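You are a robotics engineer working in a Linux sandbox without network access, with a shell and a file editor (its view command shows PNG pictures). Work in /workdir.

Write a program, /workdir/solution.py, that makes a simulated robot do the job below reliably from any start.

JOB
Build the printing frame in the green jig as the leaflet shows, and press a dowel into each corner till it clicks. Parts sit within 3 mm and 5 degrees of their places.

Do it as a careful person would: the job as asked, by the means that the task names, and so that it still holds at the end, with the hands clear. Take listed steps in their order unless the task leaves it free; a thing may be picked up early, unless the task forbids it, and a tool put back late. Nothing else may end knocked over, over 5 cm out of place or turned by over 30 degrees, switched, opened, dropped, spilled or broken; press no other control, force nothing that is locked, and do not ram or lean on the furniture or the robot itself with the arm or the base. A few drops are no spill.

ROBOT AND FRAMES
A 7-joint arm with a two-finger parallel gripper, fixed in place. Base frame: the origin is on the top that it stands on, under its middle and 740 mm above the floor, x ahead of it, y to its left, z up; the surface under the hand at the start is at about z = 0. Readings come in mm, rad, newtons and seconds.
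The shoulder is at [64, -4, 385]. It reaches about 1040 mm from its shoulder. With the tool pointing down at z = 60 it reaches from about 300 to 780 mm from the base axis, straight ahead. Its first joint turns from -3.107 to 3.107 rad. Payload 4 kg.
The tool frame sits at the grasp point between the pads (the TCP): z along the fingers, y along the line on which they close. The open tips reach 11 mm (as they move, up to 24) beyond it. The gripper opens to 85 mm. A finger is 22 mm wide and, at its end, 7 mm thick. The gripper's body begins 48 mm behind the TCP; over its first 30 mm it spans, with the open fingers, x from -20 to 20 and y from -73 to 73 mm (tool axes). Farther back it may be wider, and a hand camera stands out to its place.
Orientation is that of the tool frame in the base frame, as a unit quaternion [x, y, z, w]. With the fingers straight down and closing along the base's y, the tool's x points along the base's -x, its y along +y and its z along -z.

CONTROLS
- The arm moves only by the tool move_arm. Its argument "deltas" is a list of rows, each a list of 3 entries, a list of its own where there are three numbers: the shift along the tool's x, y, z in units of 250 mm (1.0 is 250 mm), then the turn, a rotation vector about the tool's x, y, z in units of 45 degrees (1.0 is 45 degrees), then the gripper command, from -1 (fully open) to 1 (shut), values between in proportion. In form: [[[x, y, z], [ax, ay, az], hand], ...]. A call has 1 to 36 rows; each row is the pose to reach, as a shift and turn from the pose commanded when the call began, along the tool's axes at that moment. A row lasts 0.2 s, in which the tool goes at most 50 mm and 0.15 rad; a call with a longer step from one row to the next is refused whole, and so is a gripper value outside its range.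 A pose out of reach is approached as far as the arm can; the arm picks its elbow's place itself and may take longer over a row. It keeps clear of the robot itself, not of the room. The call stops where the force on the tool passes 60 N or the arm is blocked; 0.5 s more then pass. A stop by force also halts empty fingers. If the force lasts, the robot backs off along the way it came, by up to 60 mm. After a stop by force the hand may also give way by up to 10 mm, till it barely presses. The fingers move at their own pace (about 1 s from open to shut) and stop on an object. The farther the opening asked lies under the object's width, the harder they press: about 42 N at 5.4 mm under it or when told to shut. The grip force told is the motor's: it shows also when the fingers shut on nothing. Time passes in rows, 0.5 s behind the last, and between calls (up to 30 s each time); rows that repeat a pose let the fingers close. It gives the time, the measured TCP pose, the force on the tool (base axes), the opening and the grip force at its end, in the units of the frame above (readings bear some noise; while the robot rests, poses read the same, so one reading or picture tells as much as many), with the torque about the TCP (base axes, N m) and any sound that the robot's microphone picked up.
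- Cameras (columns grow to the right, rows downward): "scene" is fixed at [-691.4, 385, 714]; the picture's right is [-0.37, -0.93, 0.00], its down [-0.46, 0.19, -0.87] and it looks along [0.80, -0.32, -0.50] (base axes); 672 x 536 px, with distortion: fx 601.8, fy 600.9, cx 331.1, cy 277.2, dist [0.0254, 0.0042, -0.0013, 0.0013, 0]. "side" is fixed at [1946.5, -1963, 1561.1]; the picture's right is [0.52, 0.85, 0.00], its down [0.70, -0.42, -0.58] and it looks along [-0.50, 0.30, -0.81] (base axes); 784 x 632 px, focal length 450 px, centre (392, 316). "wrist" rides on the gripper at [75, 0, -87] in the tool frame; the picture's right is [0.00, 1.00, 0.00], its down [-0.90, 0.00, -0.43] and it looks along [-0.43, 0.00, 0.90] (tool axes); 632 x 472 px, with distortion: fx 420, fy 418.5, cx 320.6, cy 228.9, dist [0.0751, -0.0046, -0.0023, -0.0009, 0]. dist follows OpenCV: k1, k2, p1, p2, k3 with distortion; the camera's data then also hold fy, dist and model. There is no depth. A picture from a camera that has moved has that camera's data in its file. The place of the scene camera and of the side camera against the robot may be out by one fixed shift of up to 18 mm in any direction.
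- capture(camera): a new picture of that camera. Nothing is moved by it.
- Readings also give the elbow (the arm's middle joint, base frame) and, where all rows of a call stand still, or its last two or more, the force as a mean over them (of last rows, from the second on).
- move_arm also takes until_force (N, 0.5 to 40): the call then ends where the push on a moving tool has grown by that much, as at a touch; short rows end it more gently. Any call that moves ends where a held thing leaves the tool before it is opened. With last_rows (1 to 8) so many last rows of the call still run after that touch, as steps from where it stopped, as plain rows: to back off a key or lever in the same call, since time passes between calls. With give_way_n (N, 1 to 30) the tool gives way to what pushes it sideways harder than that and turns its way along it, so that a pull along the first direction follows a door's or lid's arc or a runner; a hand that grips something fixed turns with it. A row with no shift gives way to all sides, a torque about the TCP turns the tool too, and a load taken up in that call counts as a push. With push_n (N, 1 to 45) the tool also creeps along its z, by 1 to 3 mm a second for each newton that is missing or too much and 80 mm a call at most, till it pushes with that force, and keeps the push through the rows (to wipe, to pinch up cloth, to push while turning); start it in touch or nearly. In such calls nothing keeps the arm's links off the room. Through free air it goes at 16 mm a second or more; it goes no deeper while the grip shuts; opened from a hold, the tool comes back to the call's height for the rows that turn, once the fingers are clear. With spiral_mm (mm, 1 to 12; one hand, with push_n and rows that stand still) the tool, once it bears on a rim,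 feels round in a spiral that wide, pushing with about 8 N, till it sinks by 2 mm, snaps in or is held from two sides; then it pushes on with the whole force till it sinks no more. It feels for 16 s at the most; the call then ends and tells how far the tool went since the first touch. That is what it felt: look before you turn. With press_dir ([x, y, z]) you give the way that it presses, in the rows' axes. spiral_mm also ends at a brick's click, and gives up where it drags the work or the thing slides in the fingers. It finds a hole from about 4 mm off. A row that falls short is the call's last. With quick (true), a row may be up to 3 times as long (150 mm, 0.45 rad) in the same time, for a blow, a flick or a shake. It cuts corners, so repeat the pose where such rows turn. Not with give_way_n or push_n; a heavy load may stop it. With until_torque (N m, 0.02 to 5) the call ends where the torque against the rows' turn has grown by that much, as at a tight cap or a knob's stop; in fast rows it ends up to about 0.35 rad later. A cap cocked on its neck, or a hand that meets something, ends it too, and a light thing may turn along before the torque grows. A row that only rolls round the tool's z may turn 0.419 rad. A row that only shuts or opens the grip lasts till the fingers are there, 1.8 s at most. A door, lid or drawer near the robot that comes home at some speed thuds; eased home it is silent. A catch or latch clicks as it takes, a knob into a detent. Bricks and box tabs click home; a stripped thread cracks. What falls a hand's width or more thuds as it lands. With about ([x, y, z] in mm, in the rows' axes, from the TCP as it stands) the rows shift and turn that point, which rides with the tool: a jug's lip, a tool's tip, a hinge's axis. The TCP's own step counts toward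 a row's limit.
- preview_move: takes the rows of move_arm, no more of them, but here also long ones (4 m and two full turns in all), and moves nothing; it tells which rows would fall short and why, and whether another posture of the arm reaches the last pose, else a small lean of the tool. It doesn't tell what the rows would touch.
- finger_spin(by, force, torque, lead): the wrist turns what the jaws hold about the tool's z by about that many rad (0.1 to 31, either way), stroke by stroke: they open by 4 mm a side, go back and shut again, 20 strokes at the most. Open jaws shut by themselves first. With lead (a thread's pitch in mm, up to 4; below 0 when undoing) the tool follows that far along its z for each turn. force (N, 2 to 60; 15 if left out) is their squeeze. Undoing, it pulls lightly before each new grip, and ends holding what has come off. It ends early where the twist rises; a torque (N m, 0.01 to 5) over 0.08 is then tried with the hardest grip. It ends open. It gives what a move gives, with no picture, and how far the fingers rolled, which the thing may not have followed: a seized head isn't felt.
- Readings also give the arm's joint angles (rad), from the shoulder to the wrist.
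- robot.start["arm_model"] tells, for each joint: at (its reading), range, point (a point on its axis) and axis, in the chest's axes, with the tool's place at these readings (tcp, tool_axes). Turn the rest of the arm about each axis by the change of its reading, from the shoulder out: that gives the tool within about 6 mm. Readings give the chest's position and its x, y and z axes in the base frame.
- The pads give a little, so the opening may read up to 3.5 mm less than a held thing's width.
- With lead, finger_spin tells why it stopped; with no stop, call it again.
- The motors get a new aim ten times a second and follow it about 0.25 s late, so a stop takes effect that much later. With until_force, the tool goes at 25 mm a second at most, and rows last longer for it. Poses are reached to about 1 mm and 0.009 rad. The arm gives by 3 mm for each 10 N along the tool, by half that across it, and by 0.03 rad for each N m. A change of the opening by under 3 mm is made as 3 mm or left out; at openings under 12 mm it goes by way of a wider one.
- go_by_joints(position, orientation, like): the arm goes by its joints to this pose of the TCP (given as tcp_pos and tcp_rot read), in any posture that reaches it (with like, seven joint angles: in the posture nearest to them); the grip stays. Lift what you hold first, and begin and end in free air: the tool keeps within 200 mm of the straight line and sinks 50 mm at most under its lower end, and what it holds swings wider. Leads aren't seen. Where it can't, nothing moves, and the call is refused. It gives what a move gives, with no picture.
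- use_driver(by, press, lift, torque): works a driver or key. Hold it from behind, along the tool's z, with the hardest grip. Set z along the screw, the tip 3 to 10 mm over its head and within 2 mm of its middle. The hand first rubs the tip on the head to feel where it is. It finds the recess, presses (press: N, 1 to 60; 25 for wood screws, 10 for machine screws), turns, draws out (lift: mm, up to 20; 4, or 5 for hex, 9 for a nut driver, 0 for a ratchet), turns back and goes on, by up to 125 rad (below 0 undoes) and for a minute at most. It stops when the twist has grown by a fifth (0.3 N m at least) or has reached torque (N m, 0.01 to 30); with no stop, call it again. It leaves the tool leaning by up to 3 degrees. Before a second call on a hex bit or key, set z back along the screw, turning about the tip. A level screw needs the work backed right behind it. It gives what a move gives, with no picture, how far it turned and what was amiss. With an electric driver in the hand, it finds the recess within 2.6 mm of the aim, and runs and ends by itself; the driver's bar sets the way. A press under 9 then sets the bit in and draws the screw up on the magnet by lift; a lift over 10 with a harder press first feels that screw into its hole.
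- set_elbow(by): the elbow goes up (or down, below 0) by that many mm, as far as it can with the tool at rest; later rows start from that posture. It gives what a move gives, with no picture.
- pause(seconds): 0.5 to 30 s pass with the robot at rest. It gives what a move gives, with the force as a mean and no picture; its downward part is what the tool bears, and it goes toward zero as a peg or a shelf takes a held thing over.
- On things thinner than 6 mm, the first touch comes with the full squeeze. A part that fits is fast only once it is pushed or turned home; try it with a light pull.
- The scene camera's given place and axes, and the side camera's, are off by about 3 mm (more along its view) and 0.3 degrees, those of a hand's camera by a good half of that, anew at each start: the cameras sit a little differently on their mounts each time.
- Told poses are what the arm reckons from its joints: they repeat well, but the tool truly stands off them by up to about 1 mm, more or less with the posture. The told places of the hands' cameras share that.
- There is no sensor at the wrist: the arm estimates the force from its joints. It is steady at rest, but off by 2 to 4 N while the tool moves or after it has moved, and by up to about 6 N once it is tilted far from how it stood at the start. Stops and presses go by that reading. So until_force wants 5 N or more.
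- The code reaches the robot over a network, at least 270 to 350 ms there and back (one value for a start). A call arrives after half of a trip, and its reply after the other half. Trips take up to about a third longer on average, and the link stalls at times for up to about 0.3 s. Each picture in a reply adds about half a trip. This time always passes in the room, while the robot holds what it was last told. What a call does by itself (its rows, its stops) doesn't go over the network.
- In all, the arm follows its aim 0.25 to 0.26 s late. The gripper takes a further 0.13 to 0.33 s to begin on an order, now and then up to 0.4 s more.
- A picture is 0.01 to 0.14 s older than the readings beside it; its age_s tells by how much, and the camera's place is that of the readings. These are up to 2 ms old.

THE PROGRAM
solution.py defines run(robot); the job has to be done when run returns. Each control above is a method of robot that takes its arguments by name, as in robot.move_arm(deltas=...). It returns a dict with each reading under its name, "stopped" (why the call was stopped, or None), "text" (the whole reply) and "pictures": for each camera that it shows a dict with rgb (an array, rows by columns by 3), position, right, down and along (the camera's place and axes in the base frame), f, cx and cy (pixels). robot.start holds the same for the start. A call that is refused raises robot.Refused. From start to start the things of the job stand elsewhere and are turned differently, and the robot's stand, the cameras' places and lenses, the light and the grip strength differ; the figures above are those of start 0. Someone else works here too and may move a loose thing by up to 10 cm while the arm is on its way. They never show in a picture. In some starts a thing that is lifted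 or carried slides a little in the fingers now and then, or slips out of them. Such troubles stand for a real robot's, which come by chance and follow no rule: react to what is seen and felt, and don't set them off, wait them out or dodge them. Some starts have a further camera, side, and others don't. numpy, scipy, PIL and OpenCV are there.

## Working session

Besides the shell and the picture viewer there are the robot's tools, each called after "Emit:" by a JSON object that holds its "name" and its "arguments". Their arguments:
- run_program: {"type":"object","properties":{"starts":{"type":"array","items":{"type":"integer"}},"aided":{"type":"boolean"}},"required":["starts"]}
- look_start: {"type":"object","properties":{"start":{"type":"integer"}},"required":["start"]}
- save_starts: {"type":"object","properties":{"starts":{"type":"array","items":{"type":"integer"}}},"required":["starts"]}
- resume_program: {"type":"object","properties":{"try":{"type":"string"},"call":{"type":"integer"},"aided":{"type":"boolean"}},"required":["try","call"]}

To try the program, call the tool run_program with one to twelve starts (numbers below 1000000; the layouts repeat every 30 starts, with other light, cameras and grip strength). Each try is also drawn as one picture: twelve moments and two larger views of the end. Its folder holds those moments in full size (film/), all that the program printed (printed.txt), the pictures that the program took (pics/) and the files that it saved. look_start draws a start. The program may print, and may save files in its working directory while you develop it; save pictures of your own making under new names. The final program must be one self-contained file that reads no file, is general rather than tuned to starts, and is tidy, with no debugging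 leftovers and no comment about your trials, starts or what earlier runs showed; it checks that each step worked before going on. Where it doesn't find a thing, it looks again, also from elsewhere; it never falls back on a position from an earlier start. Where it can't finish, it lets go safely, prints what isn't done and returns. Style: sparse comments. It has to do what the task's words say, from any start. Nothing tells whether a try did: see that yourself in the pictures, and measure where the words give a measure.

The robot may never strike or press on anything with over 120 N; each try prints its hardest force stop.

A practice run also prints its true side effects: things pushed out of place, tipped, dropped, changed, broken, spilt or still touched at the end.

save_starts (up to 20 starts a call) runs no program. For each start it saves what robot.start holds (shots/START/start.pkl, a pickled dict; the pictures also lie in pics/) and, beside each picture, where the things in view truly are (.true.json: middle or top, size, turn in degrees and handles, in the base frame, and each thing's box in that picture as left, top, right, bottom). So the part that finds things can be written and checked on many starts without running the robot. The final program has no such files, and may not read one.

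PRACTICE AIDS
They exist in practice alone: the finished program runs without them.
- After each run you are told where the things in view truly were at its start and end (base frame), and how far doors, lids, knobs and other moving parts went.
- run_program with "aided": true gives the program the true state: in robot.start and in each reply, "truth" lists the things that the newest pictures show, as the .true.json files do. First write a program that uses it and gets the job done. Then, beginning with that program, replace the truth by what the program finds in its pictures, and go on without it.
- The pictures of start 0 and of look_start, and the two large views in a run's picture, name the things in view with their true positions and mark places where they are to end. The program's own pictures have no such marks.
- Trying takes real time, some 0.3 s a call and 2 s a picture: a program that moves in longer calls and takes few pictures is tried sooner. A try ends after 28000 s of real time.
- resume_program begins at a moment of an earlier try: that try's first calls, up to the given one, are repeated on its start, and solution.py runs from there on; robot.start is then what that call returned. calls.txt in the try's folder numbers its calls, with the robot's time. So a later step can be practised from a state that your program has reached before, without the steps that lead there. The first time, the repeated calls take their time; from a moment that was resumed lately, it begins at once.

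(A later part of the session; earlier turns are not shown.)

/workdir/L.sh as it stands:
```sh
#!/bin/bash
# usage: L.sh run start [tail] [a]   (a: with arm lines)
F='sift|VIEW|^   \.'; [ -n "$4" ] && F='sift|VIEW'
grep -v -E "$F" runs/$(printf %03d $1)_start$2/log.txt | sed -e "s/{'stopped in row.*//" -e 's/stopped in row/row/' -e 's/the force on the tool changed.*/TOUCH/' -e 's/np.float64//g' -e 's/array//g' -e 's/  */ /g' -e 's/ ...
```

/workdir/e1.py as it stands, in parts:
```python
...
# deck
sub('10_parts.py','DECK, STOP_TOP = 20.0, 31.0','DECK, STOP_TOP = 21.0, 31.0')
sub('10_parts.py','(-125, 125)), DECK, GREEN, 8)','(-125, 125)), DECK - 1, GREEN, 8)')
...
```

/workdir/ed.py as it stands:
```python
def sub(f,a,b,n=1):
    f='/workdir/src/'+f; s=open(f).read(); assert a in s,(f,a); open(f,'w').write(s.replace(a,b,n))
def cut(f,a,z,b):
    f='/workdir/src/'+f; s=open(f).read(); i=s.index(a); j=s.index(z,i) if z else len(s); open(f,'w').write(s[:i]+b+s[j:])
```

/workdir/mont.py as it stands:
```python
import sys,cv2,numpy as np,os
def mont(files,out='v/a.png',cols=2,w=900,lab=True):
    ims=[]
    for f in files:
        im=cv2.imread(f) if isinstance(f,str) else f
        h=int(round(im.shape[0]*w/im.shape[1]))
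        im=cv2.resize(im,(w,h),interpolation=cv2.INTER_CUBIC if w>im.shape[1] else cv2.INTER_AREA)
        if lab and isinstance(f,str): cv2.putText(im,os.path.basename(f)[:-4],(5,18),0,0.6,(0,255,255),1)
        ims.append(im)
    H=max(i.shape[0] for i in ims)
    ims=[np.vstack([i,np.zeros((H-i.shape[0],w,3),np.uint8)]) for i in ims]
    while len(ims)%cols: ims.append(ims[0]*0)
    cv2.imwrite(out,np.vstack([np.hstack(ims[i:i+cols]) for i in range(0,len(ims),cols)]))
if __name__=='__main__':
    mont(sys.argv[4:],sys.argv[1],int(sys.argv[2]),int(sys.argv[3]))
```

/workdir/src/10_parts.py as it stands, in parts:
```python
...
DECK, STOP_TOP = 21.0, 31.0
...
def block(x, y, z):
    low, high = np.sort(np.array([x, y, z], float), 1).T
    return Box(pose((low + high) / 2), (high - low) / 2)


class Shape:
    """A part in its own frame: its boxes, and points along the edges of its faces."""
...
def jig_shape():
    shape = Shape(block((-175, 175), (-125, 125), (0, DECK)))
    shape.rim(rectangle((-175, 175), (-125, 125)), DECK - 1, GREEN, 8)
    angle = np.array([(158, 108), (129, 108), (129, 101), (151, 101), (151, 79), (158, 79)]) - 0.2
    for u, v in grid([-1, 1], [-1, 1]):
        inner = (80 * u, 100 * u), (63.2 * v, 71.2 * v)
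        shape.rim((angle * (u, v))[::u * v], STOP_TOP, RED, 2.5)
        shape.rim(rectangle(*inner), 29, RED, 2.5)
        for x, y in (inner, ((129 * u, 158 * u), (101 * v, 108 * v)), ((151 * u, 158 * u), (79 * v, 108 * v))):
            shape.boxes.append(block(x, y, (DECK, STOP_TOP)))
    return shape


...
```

```bash
cd /workdir; python3 - <<'E'
from ed import *
sub('10_parts.py','shape = Shape(block((-175, 175), (-125, 125), (0, DECK)))','shape = Shape(block((-175, 175), (-125, 125), (0, DECK - 1)), block((-170, 170), (-120, 120), (0, DECK)))')
E
for s in 5 20; do echo START $s; ./L.sh 21 $s 9000 | sed -n '/===== short/,$p' | grep -E '^set down|^line up|TROUBLE|=====|^jig in|^upright|^pushed|^peck|^match|refused|^check short' | cut -c1-100 | sed -e 's/===== \(short\|dowel\).*/== \1/' | head -90; done
```

```text
START 5
== short
TROUBLE the short bar is not where it was
== short
TROUBLE no grip reaches the short bar
== short
jig in hand view 0.80 71 [0.04 0.59 1.24] [0.06 -0.04 0.03]
line up [0.02 0.18 0.65]
jig in hand view 0.88 72 [0.25 0.72 1.11] [0.01 -0.11 -0.11]
set down 0 [0.16 0.18 1.38]
check short bar 0.88 [0.23 0.83 0.76] [-136.34 -0.23 33.66]
== short
jig in hand view 0.83 78 [-0.64 0.46 0.87] [0.09 0.03 -0.12]
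line up [0.11 1.45 0.43]
jig in hand view 0.89 82 [-0.44 0.23 1.16] [0.02 0.01 -0.08]
line up [0.32 0.18 0.74]
jig in hand view 0.91 78 [-0.52 0.15 0.71] [0.07 -0.14 -0.01]
set down 0 [0.55 0.18 1.19]
check short bar 0.88 [0.18 0.54 0.77] [-136.15 -0.18 33.66]
check short bar 0.94 [0.36 0.32 1.05] [135.79 -0.36 33.93]
== dowel
refused it found no way there; nothing moved 0.74 [-0.28 1.5 0.27 1.07 0.31 -1.26 1.46]
refused it found no way there; nothing moved 0.67 [-0.49 0.76 -0.11 1.83 -1.63 -0.04 0.03]
refused it found no way there; nothing moved 0.67 [-0.38 0.73 0.13 1.87 -1.27 0.37 -0.65]
peck 0 0 [-0.13 -0.04 -0.13] [-1.3 2.3 1.2]
match [0.32 0.88 -0.]
== dowel
pushed True -0.60 [-0.5 -1. 3.7]
== dowel
peck 0 0 [0.41 -0.11 5.29] [-3.4 -0.9 14.2]
peck -1.80 0 [0.61 0.29 5.09] [-3.9 -1. 11.5]
peck 1.80 0 [0.41 -0.61 6.49] [-4. -2.4 13.8]
peck -0.90 1.60 [0.31 -0.81 6.28] [-4.3 -1.6 14.1]
peck 0.90 -1.60 [0.21 -0.61 6.29] [-3.9 -1.7 14.5]
peck 0.90 1.60 [0.11 -0.71 6.38] [-4.6 -1.8 15.2]
peck -0.90 -1.60 [0.21 -0.71 5.59] [-2.4 -1.7 12.7]
peck -3.60 0 [0.11 -0.21 5.09] [-3.3 -0.9 11.5]
peck 3.60 0 [0.61 -0.51 6.09] [-3.8 -3.1 14.6]
peck -2.70 1.60 [0.51 -0.51 5.58] [-2.4 -3.9 12.8]
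peck 2.70 -1.60 [0.21 -0.11 5.79] [-2.9 -2.9 12.8]
peck 2.70 1.60 [0.41 -0.31 6.18] [-3.5 -3.1 13.7]
peck -2.70 -1.60 [0.41 -0.61 4.69] [-0.8 -5.6 7.5]
peck -5.40 0 [-0.09 -0.01 -0.21] [-0.8 -4.2 3.6]
match [-0.97 -0.26 -0.]
== dowel
pushed False 8.20 [-3.9 1.3 52.7]
pushed False 8.10 [-6.1 3.4 52.9]
pushed False 8.00 [-6.2 2.9 54.1]
pushed True -0.80 [-0.2 -1.8 15.]
== dowel
== dowel
refused it found no way there; nothing moved 0.66 [-0. 0.58 -0. 2.13 1.56 -0. -0.01]
refused it found no way there; nothing moved 0.66 [-0. 0.57 -0.34 2.15 1. 0.54 0.64]
peck 0 0 [-0.06 0.04 -0.27] [-2.6 0.1 1.7]
match [-0.08 0.9 -0.]
== dowel
pushed True -0.60 [-0.8 -0.7 13.4]
== dowel
== dowel
peck 0 0 [0.16 0.32 -0.27] [0.9 -2.5 3.4]
match [-1.08 -0.64 -0.]
== dowel
pushed True -0.30 [0.2 -0.2 13.6]
check short bar 0.78 [0.91 0.34 0.62] [-135.86 -0.91 33.51]
check short bar 0.75 [0.57 1.09 0.74] [136.29 -0.56 33.63]
START 20
== short
TROUBLE the short bar is not where it was
upright [([607.95, 255.81, 23.35])]
upright [([608.36, 256.27, 22.19])]
== short
jig in hand view 0.74 58 [-0.18 -0.38 0.36] [-0.09 0.04 -0.01]
line up [0.12 0.23 1.16]
jig in hand view 0.87 73 [-0.12 0.07 0.26] [0.11 0.23 0.08]
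set down 0 [0.17 0.54 0.3]
check short bar 0.95 [0.19 0.93 0.27] [-135.14 0.19 33.14]
== short
TROUBLE the short bar is not where it was
check short bar 0.94 [0.24 0.9 0.37] [-135.19 0.24 33.24]
upright [([607.94, 255.93, 23.34])]
upright [([607.82, 255.9 , 22.7])]
== short
jig in hand view 0.86 81 [-0.19 -0.69 -0.22] [-0.18 0.02 0.]
line up [0.35 1.13 1.37]
jig in hand view 0.78 71 [-0.37 -0.28 0.1] [-0.04 0.07 -0.06]
line up [0.08 0.58 1.38]
jig in hand view 0.90 76 [0.1 -0.22 -0.06] [0.2 -0.13 0.22]
set down 0 [0.43 0.67 1.19]
check short bar 0.95 [0.24 1.03 0.25] [-135. 0.24 33.12]
check short bar 0.98 [0.33 1.46 0.33] [137.21 0.33 33.17]
upright [([606.78, 255.79, 22.7])]
== dowel
peck 0 0 [-0.34 0.01 0.28] [1.1 0.2 1.8]
match [-0.42 -1.01 -0.]
== dowel
pushed True -0.80 [0.3 -0.9 17.3]
== dowel
peck 0 0 [-0.27 0.23 -0.37] [-1.4 1.6 -0.5]
match [-0.6 0.69 -0.]
== dowel
pushed True 0.00 [-0.3 1. 15.9]
== dowel
TROUBLE the dowel slipped out of the fingers
check short bar 0.80 [0.57 0.82 0.17] [-135.3 0.57 33.06]
check short bar 0.98 [0.34 1.23 0.6] [137.08 0.34 33.4]
upright [([561.7 , 254.59, 16.96])]
== dowel
TROUBLE no grip reaches the dowel
check short bar 0.80 [0.58 1.02 0.2] [-135.08 0.58 33.07]
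check short bar 0.98 [0.24 1.61 0.27] [137.43 0.24 33.11]
upright [([564.26, 256.15, 16.68])]
== dowel
== dowel
refused it found no way there; nothing moved 1.06 [0.9 0.8 0. 2.1 1.61 0.75 0.33]
peck 0 0 [0.17 0.07 -0.87] [1. 1.3 1.4]
match [-0.22 -0.93 -0.]
== dowel
pushed True -0.70 [-0.5 1.5 17.7]
== dowel
== dowel
== dowel
TROUBLE the fingers did not close on the dowel
TROUBLE a move was stopped
check short bar 0.83 [0.29 0.62 0.61] [-135.74 0.29 33.44]
check short bar 0.87 [0.3 1.75 0.09] [137.05 0.3 32.96]
upright [([563.85, 241.59, 16.17])]
== dowel
== dowel
peck 0 0 [-0.46 -0.05 -0.73] [0.1 -1.3 0.3]
match [-1.1 0.87 -0.]
== dowel
pushed True -0.60 [0.2 -1. 16.3]
check short bar 0.83 [0.62 0.86 0.03] [-135.5 0.62 32.92]
check short bar 0.92 [1.12 1.15 0.29] [136.9 1.12 33.11]
```

```bash
cd /workdir; ./L.sh 21 20 9000 a | sed -n '/dowel slipped/,$p' | grep -v -E '^check|^rack|^inspect' | cut -c1-135 | awk '/^ \./{a[n++%3]=$0; next} {if($0~/TROUBLE/){for(i=0;i<3;i++)print a[(n+i)%3]}; print}' | head -70
```

```text
TROUBLE the dowel slipped out of the fingers
loose dowel [622.11 389.88 11.] [151.23 89.99 0.36]
loose dowel [572.03 253.15 5.] [-133.81 90. -179.45]
upright [([561.7 , 254.59, 16.96])]
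loose dowel [622.11 389.88 11.] [151.23 89.99 0.36]
loose dowel [560.89 254.1 18.56] [-159.09 51.97 -179.01]
===== dowel [([136. , -86. , 40.5]), ([136. , 86. , 40.5])]
choose [560.89 254.1 18.56] ((0.7), (0.4), 10.0, (26.0), ([0.67, -0. , 29.01]), ([0.12, 0.03, -0.99]), 1)
hover fit 0.94 0.93 [562.76 255.32 14.88] [1.88 1.22 -3.68] [-1.9 8.33 1.29]
choose [562.76 255.32 14.88] None
 . 1132.50 [596.1 188.7 156.6] [-0.24 0.41 -0.88] F [-1.2 0. -0.2] w 85.30 
 . 1135.80 [596. 188.8 156.5] [-0.24 0.41 -0.88] F [-1.2 0. -0.1] w 45.10 
 . 1138.60 [556.4 254.1 127.6] [0.12 0.04 -0.99] F [0.9 -1.2 1.4] w 45.10 
TROUBLE no grip reaches the dowel
loose dowel [622.11 389.88 11.] [151.23 89.99 0.36]
upright [([564.26, 256.15, 16.68])]
loose dowel [622.11 389.88 11.] [151.23 89.99 0.36]
loose dowel [561.33 254.35 17.41] [-159.79 53.95 -179.64]
===== dowel [([136. , -86. , 40.5]), ([136. , 86. , 40.5])]
choose [622.11 389.88 11.] None
choose [561.33 254.35 17.41] None
choose [622.11 389.88 11.] None
choose [561.33 254.35 17.41] None
choose [622.11 389.88 11.] ((2.0), (1.4), 34.0, (49.0), ([8. , 0. , 18.18]), ([-0., 0., -1.]), 3)
hover fit 0.96 0.99 [623.28 389.92 11.] [1.18 0.03 -0.] [-0. -0.01 0.47]
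touch at True [0.58 0.06 -2.28] 2.35
loose dowel [374.65 288.85 26.] [150.47 90. -0.03]
loose dowel [563.8 249.47 5.] [42.66 90. 0.41]
===== dowel [([136. , -86. , 40.5]), ([136. , 86. , 40.5])]
choose [374.65 288.85 26.] ((0.6), (0.0), 10.0, (26.0), ([-0.75, -0. , 27.6]), ([-0.62, 0.35, -0.71]), 1)
hover fit 1.00 1.00 [375.16 288. 26.] [0.51 -0.86 -0.] [-0.01 -0.02 0.]
touch at True [0.32 0.45 -0.45] 0.31
refused it found no way there; nothing moved 1.06 [0.9 0.8 0. 2.1 1.61 0.75 0.33]
gauge dowel 1.00 20 [-0.06 -0.1 0.05] [-0.01 -0.09 -0.]
sight hole 1.00 78 [0.48 -0.16 -0.25] [0.06 -0. 0.1]
aim change [0.46 0.53 0.01] 9.41
peck 0 0 [0.17 0.07 -0.87] [1. 1.3 1.4]
left [0.17 0.07 0.04] [0.8 0.7 1.2]
match [-0.22 -0.93 -0.]
===== dowel [([136. , -86. , 40.5]), ([136. , 86. , 40.5])]
sight dowel 1.00 [-1.34 -0.77 46.2] [-0. -0. 1.]
press touch 0 [0.71 0.28 7.6] [-0.7 0.9 1.4]
pushed True -0.70 [-0.5 1.5 17.7]
===== dowel [([136. , 86. , 40.5])]
choose [563.8 249.47 5.] None
loose dowel [568.71 244.86 5.] [-125.59 89.99 -180.]
===== dowel [([136. , 86. , 40.5])]
choose [568.71 244.86 5.] None
loose dowel [569.1 244.05 5.] [-125.39 90. 179.63]
===== dowel [([136. , 86. , 40.5])]
choose [569.1 244.05 5.] None
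choose [569.1 244.05 5.] ((9.4), (7.3), 34.0, (45.420201433256686), ([8.43, -0. , 21.78]), ([0.48, -0.13, -0.87]), 2)
hover fit 0.89 0.88 [569.61 243.73 4.99] [0.51 -0.32 -0.] [0.01 -0.01 -0.84]
touch at False [1.64 0.39 -2.47] 1.50
 . 1367.50 [567.8 245.1 25.6] [0.48 -0.13 -0.87] F [1.2 0.3 6.3] w 45.10 
 . 1368.70 [566.6 244.5 27.7] [0.48 -0.13 -0.87] F [3.1 0.6 0.7] w 45.10 
 . 1370.70 [569.2 245.7 35.5] [0.49 -0.13 -0.86] F [1.2 -0.1 12.2] w 0.00 
TROUBLE the fingers did not close on the dowel
 . 1370.70 [569.2 245.7 35.5] [0.49 -0.13 -0.86] F [1.2 -0.1 12.2] w 0.00 
 . 1371.80 [568.8 246.1 35.7] [0.49 -0.13 -0.86] F [2.7 0.8 7.] w 0.00 
 . 1373.10 [566.2 244. 56.2] [0.48 -0.13 -0.87] F [0.4 0.2 0.4] w 0.00 row 3: the held thing left the tool; the commanded pose is 
TROUBLE a move was stopped
upright [([563.85, 241.59, 16.17])]
loose dowel [566.32 242.41 5.] [17.83 89.98 0.02]
loose dowel [565.96 242.45 5.] [18.13 90. 0.12]
===== dowel [([136. , 86. , 40.5])]
choose [565.96 242.45 5.] None
```

```bash
cd /workdir; ./L.sh 21 5 9000 a | sed -n '/===== short/,$p' | grep -v -E '^check|^rack|^inspect' | cut -c1-135 | grep -B22 -m1 "peck -1.80"; grep -n -B14 -m1 "peck -1.80" runs/021_start5/log.txt | grep VIEW; ./L.sh 21 5 9000 a | grep -A12 "peck -5.40" | cut -c1-135; ./L.sh 21 5 9000 | sed -n '/===== short/,$p' | head -24 | cut -c1-135
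```

```text
 . 1756.80 [740.2 -140.7 139.2] [0.46 0.01 -0.89] F [-0.5 0.9 -0.3] w 45.30 {'stops so far': '1, the hardest at 60 N'}
 . 1758.70 [733.9 -146.5 138.1] [0.53 -0.04 -0.84] F [-1.3 1.1 0.8] w 45.30 {'stops so far': '1, the hardest at 60 N'}
 . 1761.20 [751.9 -194.1 111.3] [0.68 -0.17 -0.71] F [-2. 1.8 -0.4] w 45.30 {'stops so far': '1, the hardest at 60 N'}
hover fit 0.99 0.99 [769.63 -199.12 11.] [-0.31 -0.14 -0.01] [0.01 0.02 -0.19]
 . 1763.10 [751.7 -194.3 111.1] [0.68 -0.17 -0.71] F [-2.1 2. -0.4] w 26.40 {'stops so far': '1, the hardest at 60 N'}
 . 1764.60 [751.7 -194. 63.1] [0.69 -0.17 -0.71] F [-1.5 0.9 0.6] w 26.40 {'stops so far': '1, the hardest at 60 N'}
 . 1766.00 [750.8 -194.6 47.7] [0.68 -0.17 -0.71] F [-1.7 1.2 2.5] w 26.40 {'stops so far': '1, the hardest at 60 N'}
 . 1767.40 [751.2 -193.9 34.6] [0.68 -0.17 -0.71] F [-2.4 1.5 1.6] w 26.40 {'stops so far': '1, the hardest at 60 N'}
 . 1769.80 [752. -194.5 30.5] [0.68 -0.17 -0.71] F [-2.3 1.9 2.1] w 26.40 row 6: TOUCH
 . 1771.50 [751.7 -194.5 30.5] [0.69 -0.18 -0.71] F [-2.6 1.5 2.1] w 26.40 row 3: TOUCH
touch at True [0.46 -0.09 -0.55] 0.31
 . 1773.10 [751.8 -194.5 30.8] [0.69 -0.18 -0.71] F [-1.7 1. 1.6] w 9.90 {'stops so far': '1, the hardest at 60 N'}
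 . 1775.50 [751. -194.8 111.2] [0.69 -0.18 -0.71] F [-1.3 1.3 -0.5] w 9.90 {'stops so far': '1, the hardest at 60 N'}
 . 1779.80 [619.9 -177.6 130.5] [0.24 -0.33 -0.91] F [0.6 -1.2 0.] w 9.90 {'stops so far': '1, the hardest at 60 N'}
 . 1782.80 [541.4 -232.2 150.7] [-0. -0.71 -0.71] F [-1.1 -4.3 0.6] w 9.90 {'stops so far': '1, the hardest at 60 N'}
gauge dowel 0.95 19 [-0.04 -0.31 0.11] [-0.23 -0.11 -0.]
sight hole 1.00 62 [-0.2 0.76 -0.21] [-0.03 0.03 -0.03]
aim change [0.88 -0.46 0.02] 9.35
 . 1785.20 [542.9 -232.2 88.1] [0. -0.71 -0.71] F [0.1 -3.8 2.5] w 9.90 {'stops so far': '1, the hardest at 60 N'}
 . 1787.60 [543.1 -232.8 81.6] [0. -0.71 -0.7] F [-3.4 -0.9 14.2] w 9.90 {'stops so far': '1, the hardest at 60 N'}
peck 0 0 [0.41 -0.11 5.29] [-3.4 -0.9 14.2]
 . 1790.20 [543.3 -234.2 81.4] [0. -0.71 -0.71] F [-3.9 -1. 11.5] w 9.90 {'stops so far': '1, the hardest at 60 N'}
peck -1.80 0 [0.61 0.29 5.09] [-3.9 -1. 11.5]
6602-VIEW 225 [ 541.97 -231.88  150.67] axis [ 0.   -0.7  -0.71] w 9.90
peck -5.40 0 [-0.09 -0.01 -0.21] [-0.8 -4.2 3.6]
 . 1823.80 [542.7 -238. 75.7] [0. -0.71 -0.71] F [-2.9 -2.9 10.6] w 9.90 {'stops so far': '1, the hardest at 60 N'}
left [0.01 0.09 4.24] [-2.9 -2.9 10.6]
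match [-0.97 -0.26 -0.]
 . 1825.60 [542.7 -237.6 75.6] [0. -0.71 -0.71] F [-0.9 -4.4 3.5] w 20.50 {'stops so far': '1, the hardest at 60 N'}
 . 1827.80 [542.4 -238.2 151.6] [-0. -0.71 -0.71] F [-0.3 -3.1 0.3] w 20.80 {'stops so far': '1, the hardest at 60 N'}
===== dowel [([-136. , 86. , 40.5]), ([136. , -86. , 40.5]), ([136. , 86. , 40.5])]
 . 1829.90 [542.4 -238.2 151.1] [0. -0.71 -0.71] F [-0.4 -3.1 0.2] w 0.00 {'stops so far': '1, the hardest at 60 N'}
 . 1832.60 [499. -250. 152.] [-0.2 -0.38 -0.9] F [0.3 -3.1 0.4] w 0.00 {'stops so far': '1, the hardest at 60 N'}
 . 1835.20 [542.6 -251.9 151.] [-0. 0. -1.] F [-0.2 -1.3 -0.1] w 0.00 {'stops so far': '1, the hardest at 60 N'}
sight dowel 0.98 [-1.04 -0.69 46.97] [-0.01 0.03 1.]
 . 1837.20 [541.4 -252.1 103.2] [-0. 0. -1.] F [0.6 -0.6 2.2] w 0.00 {'stops so far': '1, the hardest at 60 N'}
 . 1839.50 [542.6 -252.8 90.8] [-0. 0. -1.] F [-0.7 -0.9 1.3] w 0.00 row 7: TOUCH
===== short bar [([-136. , 0. , 32.9]), ([136. , 0. , 32.9])]
choose [701.71 -197.9 37.13] ((0.5), (0.0), 28.0, (46.0), ([-28. , 0. , 20.84]), ([-0.07, 0.08, -0.99]), 1)
hover fit 0.34 0.09 [701.3 -197.36 37.72] [-0.41 0.54 0.59] [0.43 -0.46 0.38]
TROUBLE the short bar is not where it was
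inspect jig 0.74 [505.62 -94.92 0.4] 134.98
check long bar 0.93 [0.18 0.75 0.88] [0.18 -86.72 33.76]
check long bar 0.91 [0.64 0.79 0.92] [-0.64 86.36 33.8]
rack fit ((0.8061674008810573), ([668.83, -252.67, 0.09]))
loose dowel [555.55 -343.28 5.] [101.18 90. 0.]
loose short bar [754.69 -347.49 18.53] [42.51 0.25 -0.07]
loose dowel [770.06 -199.11 11.] [166.46 89.98 0.52]
loose short bar [605.41 -279.24 46.03] [42.4 0.13 8.33]
loose short bar [698.85 -193.65 45.83] [42.52 0.14 8.28]
rack fit ((0.9328358208955224), ([668.7 , -252.84, 0.04]))
loose short bar [713.37 -301.56 18.66] [42.62 -0.13 -0.12]
loose short bar [755.49 -347.34 18.5] [42.59 -0.04 -0.25]
loose short bar [713.75 -293.87 36.81] [42.96 -1.69 8.76]
loose short bar [748.45 -343.96 35.27] [42.95 -1.08 5.34]
loose dowel [721.6 -174.13 11.] [-138.99 89.99 -179.95]
loose dowel [555.82 -344.07 5.] [99.68 89.99 -1.19]
loose dowel [629.14 -258.92 11.] [45.92 89.99 0.19]
loose dowel [771.06 -199.26 11.] [165.3 89.99 0.11]
===== short bar [([-136. , 0. , 32.9]), ([136. , 0. , 32.9])]
choose [713.75 -293.87 36.81] ((3.0), (1.4), 28.0, (46.0), ([-21.04, -0. , 42.61]), ([0.35, 0.5 , -0.79]), 7)
```

```bash
cd /workdir; F=($(ls runs/021_start5/pics/*wrist.png | sort -t/ -k4 -n)); grep -n "VIEW\|^peck 0 0\|^gauge dowel" runs/021_start5/log.txt | tail -32 | cut -c1-110 | head -24; python3 mont.py v/a.png 2 800 ${F[221]} ${F[225]}
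```

```text
6463:VIEW 214 [388.76 -18.29 133.88] axis [ 0.  0. -1.] w 27.90
6466:VIEW 215 [388.67 -18.51  82.08] axis [ 0.  0. -1.] w 27.90
6471:VIEW 216 [389.62 -18.78  82.18] axis [ 0.01 -0.   -1.  ] w 27.90
6477:VIEW 217 [390.07 -19.    54.84] axis [ 0.01 -0.   -1.  ] w 27.90
6486:VIEW 218 [541.09 -62.33 325.66] axis [-0.2  -0.19 -0.96] w 85.20
6494:VIEW 219 [ 659.44 -270.54  249.24] axis [-0.01 -0.02 -1.  ] w 85.20
6522:VIEW 220 [ 552.43 -326.25  105.78] axis [ 0.13 -0.63 -0.77] w 45.30
6541:VIEW 221 [ 643.67 -137.69  150.88] axis [ 0.7   0.3  -0.65] w 9.90
6542:gauge dowel 0.95 19 [-0.02 -0.12 -0.07] [-0.44  0.02 -0.  ]
6547:peck 0 0 [-0.13 -0.04 -0.13] [-1.3  2.3  1.2]
6558:VIEW 222 [ 662.83 -130.13  151.08] axis [-0.  0. -1.] w 0.00
6583:VIEW 223 [ 757.91 -199.33  115.91] axis [ 0.47 -0.03 -0.88] w 45.30
6589:VIEW 224 [ 751.6  -194.23  111.16] axis [ 0.68 -0.17 -0.71] w 45.30
6602:VIEW 225 [ 541.97 -231.88  150.67] axis [ 0.   -0.7  -0.71] w 9.90
6603:gauge dowel 0.95 19 [-0.04 -0.31  0.11] [-0.23 -0.11 -0.  ]
6608:peck 0 0 [ 0.41 -0.11  5.29] [-3.4 -0.9 14.2]
6644:VIEW 226 [ 542.11 -252.42  151.29] axis [ 0.  0. -1.] w 0.00
6720:VIEW 227 [ 623.45 -252.24  108.92] axis [-0.  0. -1.] w 48.70
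6740:VIEW 228 [457.81 -93.23 244.5 ] axis [ 0.28  0.   -0.96] w 84.90
6758:VIEW 229 [ 492.35 -108.76  125.46] axis [ 0.5   0.49 -0.71] w 45.00
6777:VIEW 230 [457.2   76.34 151.14] axis [ 0.5  -0.5  -0.71] w 9.90
6778:gauge dowel 0.80 16 [-0.01  0.09  0.43] [ 0.11 -0.03 -0.  ]
6783:peck 0 0 [-0.06  0.04 -0.27] [-2.6  0.1  1.7]
6793:VIEW 231 [470.99  62.24 151.88] axis [ 0.  0. -1.] w 0.00
```

View /workdir/v/a.png

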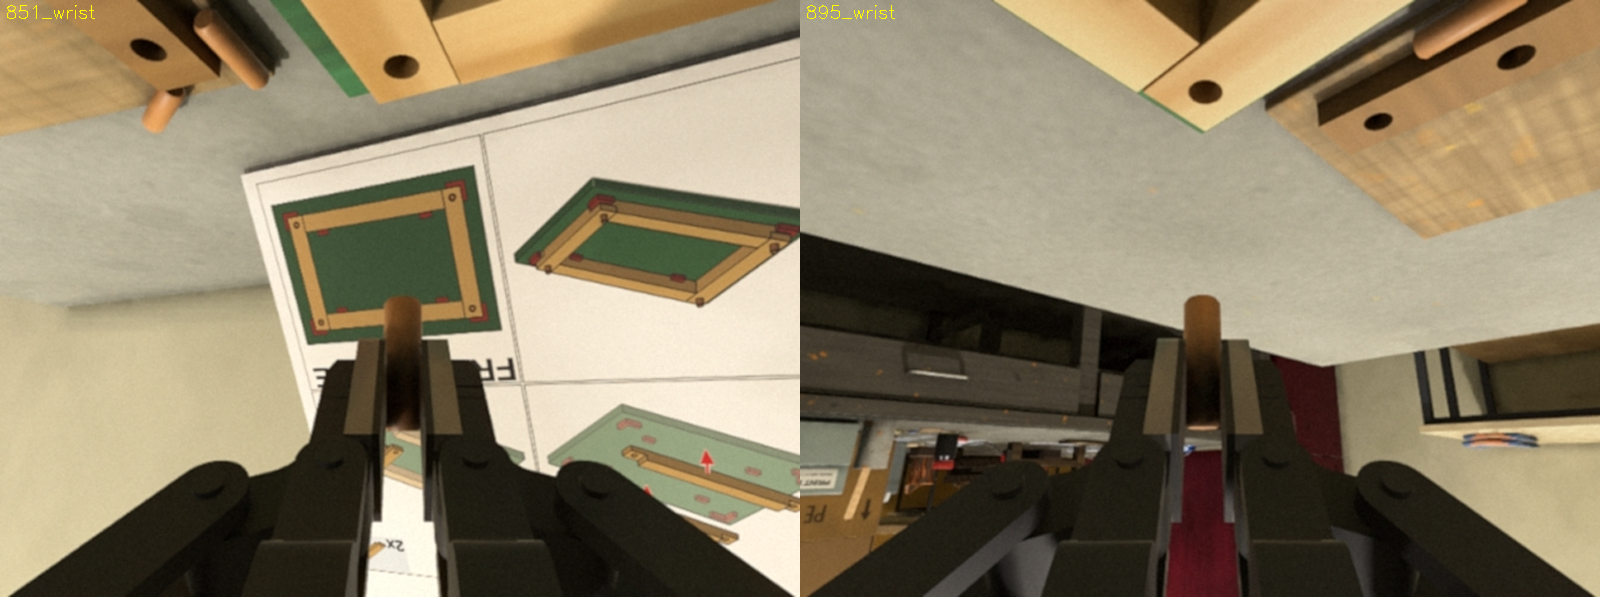

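```bash
cd /workdir; sed -n 6644,6712p runs/021_start5/log.txt | sed -e "s/{'stop.*//" -e 's/  */ /g' | cut -c1-110; grep -h "^press touch 0\|^sight dowel" runs/021_start{5,20}/log.txt runs/018_start*/log.txt | sed -e 's/  */ /g' | cut -c1-60 | paste - - | head -30; grep -n -B3 "limit at\|passed its" runs/021_start5/log.txt | cut -c1-160 | head
```

```text
VIEW 226 [ 542.11 -252.42 151.29] axis [ 0. 0. -1.] w 0.00
sight dowel 0.98 [-1.04 -0.69 46.97] [-0.01 0.03 1. ]
 . 1837.20 [ 541.4 -252.1 103.2] [-0. 0. -1.] F [ 0.6 -0.6 2.2] w 0.00 
 . 1839.50 [ 542.6 -252.8 90.8] [-0. 0. -1.] F [-0.7 -0.9 1.3] w 0.00 stopped in row 7: the force on the tool 
 . 1841.00 [ 542.1 -252.4 90.8] [-0. 0. -1.] F [-0.3 -0.7 0.6] w 0.00 stopped in row 3: the force on the tool 
press touch 0 [ 0.3 -0.12 9.1 ] [-0.3 -0.7 0.6]
 . 1843.00 [ 543.1 -253.1 90.7] [ 0. -0. -1.] F [-1.4 -0.7 8.7] w 0.00 
 . 1844.80 [ 543.7 -253.4 90.7] [ 0.01 -0. -1. ] F [-2.3 -0.5 14.9] w 0.00 
 . 1846.60 [ 543.7 -253.7 90.6] [ 0.01 -0. -1. ] F [-2. 0.3 19.9] w 0.00 
 . 1848.40 [ 543.4 -253.3 90.5] [ 0.01 -0.01 -1. ] F [-1.8 -0.5 25.2] w 0.00 
 . 1850.00 [ 543.2 -253.1 90.3] [ 0.01 -0.01 -1. ] F [-2.3 -0.2 28.6] w 0.00 
 . 1851.70 [ 543.3 -253.1 90.3] [ 0.02 -0.01 -1. ] F [-2.4 -0.2 31.6] w 0.00 
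 . 1853.20 [ 543.3 -253.1 90.2] [ 0.02 -0.01 -1. ] F [-2.4 -0.3 34.5] w 0.00 
 . 1854.80 [ 543.2 -253. 90.2] [ 0.02 -0.01 -1. ] F [-2.6 -0.4 37.7] w 0.00 
 . 1856.40 [ 543.2 -253. 90.1] [ 0.02 -0.01 -1. ] F [-3. -0.4 39.3] w 0.00 
 . 1858.00 [ 542.3 -252.5 90.1] [ 0.02 -0.01 -1. ] F [-2.2 0.5 42.6] w 0.00 
 . 1859.60 [ 542.1 -252.3 90. ] [ 0.03 -0.01 -1. ] F [-3.1 0.9 46.2] w 0.00 
 . 1861.20 [ 542.1 -252.3 89.9] [ 0.03 -0.01 -1. ] F [-2.9 0.9 49.2] w 0.00 
 . 1862.80 [ 542.1 -252.3 89.9] [ 0.03 -0.01 -1. ] F [-3.9 1.3 52.7] w 0.00 
pushed False 8.20 [-3.9 1.3 52.7]
 . 1865.00 [ 542. -252.2 94.1] [-0. 0. -1.] F [ 0.2 0.1 -0.3] w 0.00 
 . 1866.70 [ 542.8 -252.6 90.8] [-0. 0. -1.] F [ 0. -1.1 1.7] w 0.00 stopped in row 4: the force on the tool c
 . 1868.10 [ 542.3 -252.2 90.8] [ 0. 0. -1.] F [ 0.6 -0.4 0.9] w 0.00 stopped in row 3: the force on the tool 
 . 1873.90 [ 542.5 -252.2 90.7] [ 0.01 -0. -1. ] F [ 0.2 -1.2 3.4] w 0.00 
press touch 2 [0.7 0.08 9. ] [ 0.2 -1.2 3.4]
 . 1875.90 [ 543.9 -252.8 90.6] [ 0.01 -0. -1. ] F [-1.8 -0.1 13. ] w 0.00 
 . 1877.80 [ 544.1 -253.2 90.6] [ 0.01 -0.01 -1. ] F [-2.1 0.9 19. ] w 0.00 
 . 1879.60 [ 543.7 -252.8 90.4] [ 0.01 -0.01 -1. ] F [-2.7 1.3 23.2] w 0.00 
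 . 1881.40 [ 543.6 -252.7 90.4] [ 0.02 -0.01 -1. ] F [-3.5 1.1 27.9] w 0.00 
 . 1883.00 [ 543.1 -252.5 90.3] [ 0.02 -0.01 -1. ] F [-4.3 1.5 31.4] w 0.00 
 . 1884.60 [ 542.5 -251.8 90.1] [ 0.02 -0.01 -1. ] F [-3.6 1.5 32.7] w 0.00 
 . 1886.20 [ 542.3 -251.6 90. ] [ 0.02 -0.01 -1. ] F [-4.3 1.1 36.5] w 0.00 
 . 1887.90 [ 542.2 -251.5 89.9] [ 0.02 -0.01 -1. ] F [-5. 1.6 40. ] w 0.00 
 . 1889.50 [ 541.9 -251.4 89.9] [ 0.03 -0.01 -1. ] F [-4.9 2.3 43.1] w 0.00 
 . 1891.10 [ 541.7 -251.2 89.9] [ 0.03 -0.01 -1. ] F [-5.7 2.1 46.2] w 0.00 
 . 1892.70 [ 541.8 -251.3 89.9] [ 0.03 -0.01 -1. ] F [-6.5 2.3 49.7] w 0.00 
 . 1894.30 [ 541.7 -251.2 89.8] [ 0.03 -0.01 -1. ] F [-6.1 3.4 52.9] w 0.00 
pushed False 8.10 [-6.1 3.4 52.9]
 . 1896.50 [ 541.1 -252.2 93.6] [ 0. 0. -1.] F [ 0.5 -0.3 -0.8] w 0.00 
 . 1898.10 [ 541.8 -252.3 90.6] [ 0. 0. -1.] F [-0.3 -1. 0.6] w 0.00 stopped in row 4: the force on the tool c
 . 1899.50 [ 541.7 -252.2 90.6] [ 0. 0. -1.] F [-0.4 -0.7 1.1] w 0.00 stopped in row 3: the force on the tool 
 . 1905.30 [ 542. -251.9 90.4] [ 0.01 -0. -1. ] F [-0.4 -1.9 4.2] w 0.00 
press touch 3 [0.2 0.38 8.7 ] [-0.4 -1.9 4.2]
 . 1907.30 [ 543.9 -253.1 90.5] [ 0.01 -0. -1. ] F [-2.6 0.1 14.1] w 0.00 
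 . 1909.10 [ 543.2 -252.7 90.4] [ 0.01 -0.01 -1. ] F [-2.2 0.6 19.8] w 0.00 
 . 1910.90 [ 543.6 -252.4 90.3] [ 0.01 -0.01 -1. ] F [-3.4 0. 24.3] w 0.00 
 . 1912.70 [ 543.4 -252.5 90.3] [ 0.02 -0.01 -1. ] F [-3.6 1.1 29.2] w 0.00 
 . 1914.30 [ 542.6 -251.8 90.1] [ 0.02 -0.01 -1. ] F [-4. 0.1 32.8] w 0.00 
 . 1915.90 [ 542.3 -251.8 90. ] [ 0.02 -0.01 -1. ] F [-3.7 0.7 34.6] w 0.00 
 . 1917.50 [ 541.7 -251.4 89.9] [ 0.02 -0.01 -1. ] F [-3.9 1.2 37.5] w 0.00 
 . 1919.10 [ 541.3 -250.9 89.8] [ 0.02 -0.01 -1. ] F [-5.2 1.2 40.8] w 0.00 
 . 1920.70 [ 541.4 -251. 89.8] [ 0.02 -0.01 -1. ] F [-6.1 1.3 44.4] w 0.00 
 . 1922.30 [ 541.3 -251. 89.8] [ 0.03 -0.01 -1. ] F [-5.4 2.7 47.4] w 0.00 
 . 1923.90 [ 541. -250.8 89.8] [ 0.03 -0.01 -1. ] F [-5.8 2.7 50.7] w 0.00 
 . 1925.50 [ 540.8 -250.5 89.7] [ 0.03 -0.02 -1. ] F [-6.2 2.9 54.1] w 0.00 
pushed False 8.00 [-6.2 2.9 54.1]
 . 1927.70 [ 541.2 -252.4 93.4] [ 0. 0. -1.] F [-0.5 -1.2 -0.8] w 0.00 
 . 1929.30 [ 541.6 -252.1 90.7] [ 0. 0. -1.] F [-0.3 -1. 0.3] w 0.00 stopped in row 4: the force on the tool c
 . 1930.70 [ 541.9 -252.2 90.7] [ 0. 0. -1.] F [-0.7 -2.1 -0.5] w 0.00 stopped in row 3: the force on the tool
 . 1936.50 [ 541.3 -251.9 89.7] [-0. -0. -1.] F [-0.2 -1.5 1.3] w 0.00 
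press touch 4 [-0.5 0.38 8. ] [-0.2 -1.5 1.3]
 . 1938.60 [ 542.9 -252.4 88.1] [ 0. 0. -1.] F [-0.8 -0.9 8.6] w 0.00 
 . 1940.40 [ 542.8 -252.8 86.4] [ 0. -0. -1.] F [-1.6 -0.6 14.2] w 0.00 
 . 1942.20 [ 542.9 -252.8 85.6] [ 0.01 -0. -1. ] F [-1.1 -1.6 17.5] w 0.00 
 . 1944.00 [ 541.6 -252.2 80.9] [ 0. -0. -1.] F [-0.2 -1.8 15. ] w 0.00 {'heard': 'snap', 'stops so far': '1, 
pushed True -0.80 [-0.2 -1.8 15. ]
 . 1945.40 [ 541.2 -251.8 84.8] [-0. 0. -1.] F [ 0.3 -1. -1. ] w 0.00 
 . 1947.00 [ 541.8 -252.1 151.6] [ 0. 0. -1.] F [-0.7 -1.1 -1. ] w 0.00 
===== dowel [array([136. , -86. , 40.5]), array([136. , 86. , 40.5])]
sight dowel 1.00 [-1.67 0.52 46.65] [-0.01 -0. 1. ]	press touch 0 [0.81 0.02 8.2 ] [-0.1 -1.8 2.3]
sight dowel 0.98 [-1.04 -0.69 46.97] [-0.01 0.03 1. ]	press touch 0 [ 0.3 -0.12 9.1 ] [-0.3 -0.7 0.6]
sight dowel 1.00 [-0.83 -1.51 46.52] [-0.01 -0. 1. ]	press touch 0 [ 0.45 -0.09 7.2 ] [-0.4 0.2 1.8]
sight dowel 0.80 [-1.99 -1.28 50.66] [-0.01 0.01 1. ]	press touch 0 [ 0.47 -0.07 5.8 ] [ 0.1 -0.5 1.5]
sight dowel 0.95 [ 0.28 -2.36 46.37] [-0.01 -0.01 1. ]	press touch 0 [0.37 0.4 8.2 ] [-0.1 0. 2.6]
sight dowel 0.96 [-4.38 -2.28 41.66] [-0.01 -0.02 1. ]	press touch 0 [0.54 0.8 7.5 ] [-0.3 0.5 3.6]
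sight dowel 1.00 [-1.34 -0.77 46.2 ] [-0. -0. 1.]	press touch 0 [0.71 0.28 7.6 ] [-0.7 0.9 1.4]
sight dowel 1.00 [-3.15 1.29 46.98] [-0.01 0.01 1. ]	press touch 0 [0.26 0.36 5.6 ] [1.5 0.6 2.7]
sight dowel 1.00 [-0.11 -1. 48.79] [ 0.01 -0.01 1. ]	press touch 0 [0.69 0.4 7.3 ] [ 0.8 -0.7 1.5]
sight dowel 1.00 [-2.09 1.1 46.89] [-0.03 0.02 1. ]	press touch 0 [0.18 0.15 4.8 ] [-1.6 0.8 -1.9]
sight dowel 0.97 [-0.71 0.1 50.31] [-0.01 -0.01 1. ]	press touch 0 [ 0.24 -0.3 7. ] [-0.9 0.4 3.8]
sight dowel 1.00 [-0.93 -0.75 47.07] [-0.01 -0.02 1. ]	press touch 0 [0.81 0.15 7.9 ] [-1. -1. 1.7]
sight dowel 0.93 [-3.06 -2.17 47.54] [-0.03 0.01 1. ]	press touch 0 [0.1 0.13 5.4 ] [ 0.4 1. -2.1]
sight dowel 0.94 [-0.74 -0.43 51.53] [-0.02 -0. 1. ]	press touch 0 [-0.25 -0.31 6.54] [-1.1 0.5 -0.4]
sight dowel 1.00 [-1.36 -0.85 44.62] [-0.03 0. 1. ]	press touch 0 [0.25 0.92 8.7 ] [-0.3 0.8 1.9]
sight dowel 0.97 [-0.39 -1.57 52.51] [ 0. -0.03 1. ]	press touch 0 [0.52 0.12 6.2 ] [-2.8 -0.6 0. ]
sight dowel 0.95 [-2.4 1.7 48.39] [-0.02 0.02 1. ]	press touch 0 [0.29 0.28 7.8 ] [-2. 0.3 2.9]
sight dowel 0.95 [-0.33 -1.98 49.66] [ 0.01 -0.01 1. ]	press touch 0 [0.75 0.62 9.24] [-0.1 -0.4 4.5]
sight dowel 1.00 [-1. 0.03 43.83] [-0.01 -0.01 1. ]	press touch 0 [-0.35 0.83 5.4 ] [ 0.6 -1.8 2.9]
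sight dowel 0.96 [ 0.21 -1.36 49.4 ] [-0. -0.02 1. ]	press touch 0 [1.37 0.97 8.1 ] [-1.1 -1. 3.2]
6569-   . 1738.10 [ 665.7 -130.3   85.8] [ 0.02 -0.   -1.  ] F [-1.8 -1.  23.9] w 0.00  
6570-   . 1739.70 [ 665.2 -129.9   85.2] [ 0.02 -0.   -1.  ] F [-0.8 -1.1 25.8] w 0.00  
6571-   . 1741.30 [ 665.3 -130.1   85.1] [ 0.02 -0.   -1.  ] F [-1.  -1.4 27.3] w 0.00  
6572:   . 1742.80 [ 663.7 -130.3   81.1] [ 0.02 -0.   -1.  ] F [-0.5 -1.   3.7] w 0.00 stopped in row 4: the force on the tool passed its limit at 60 N (the  {'
```

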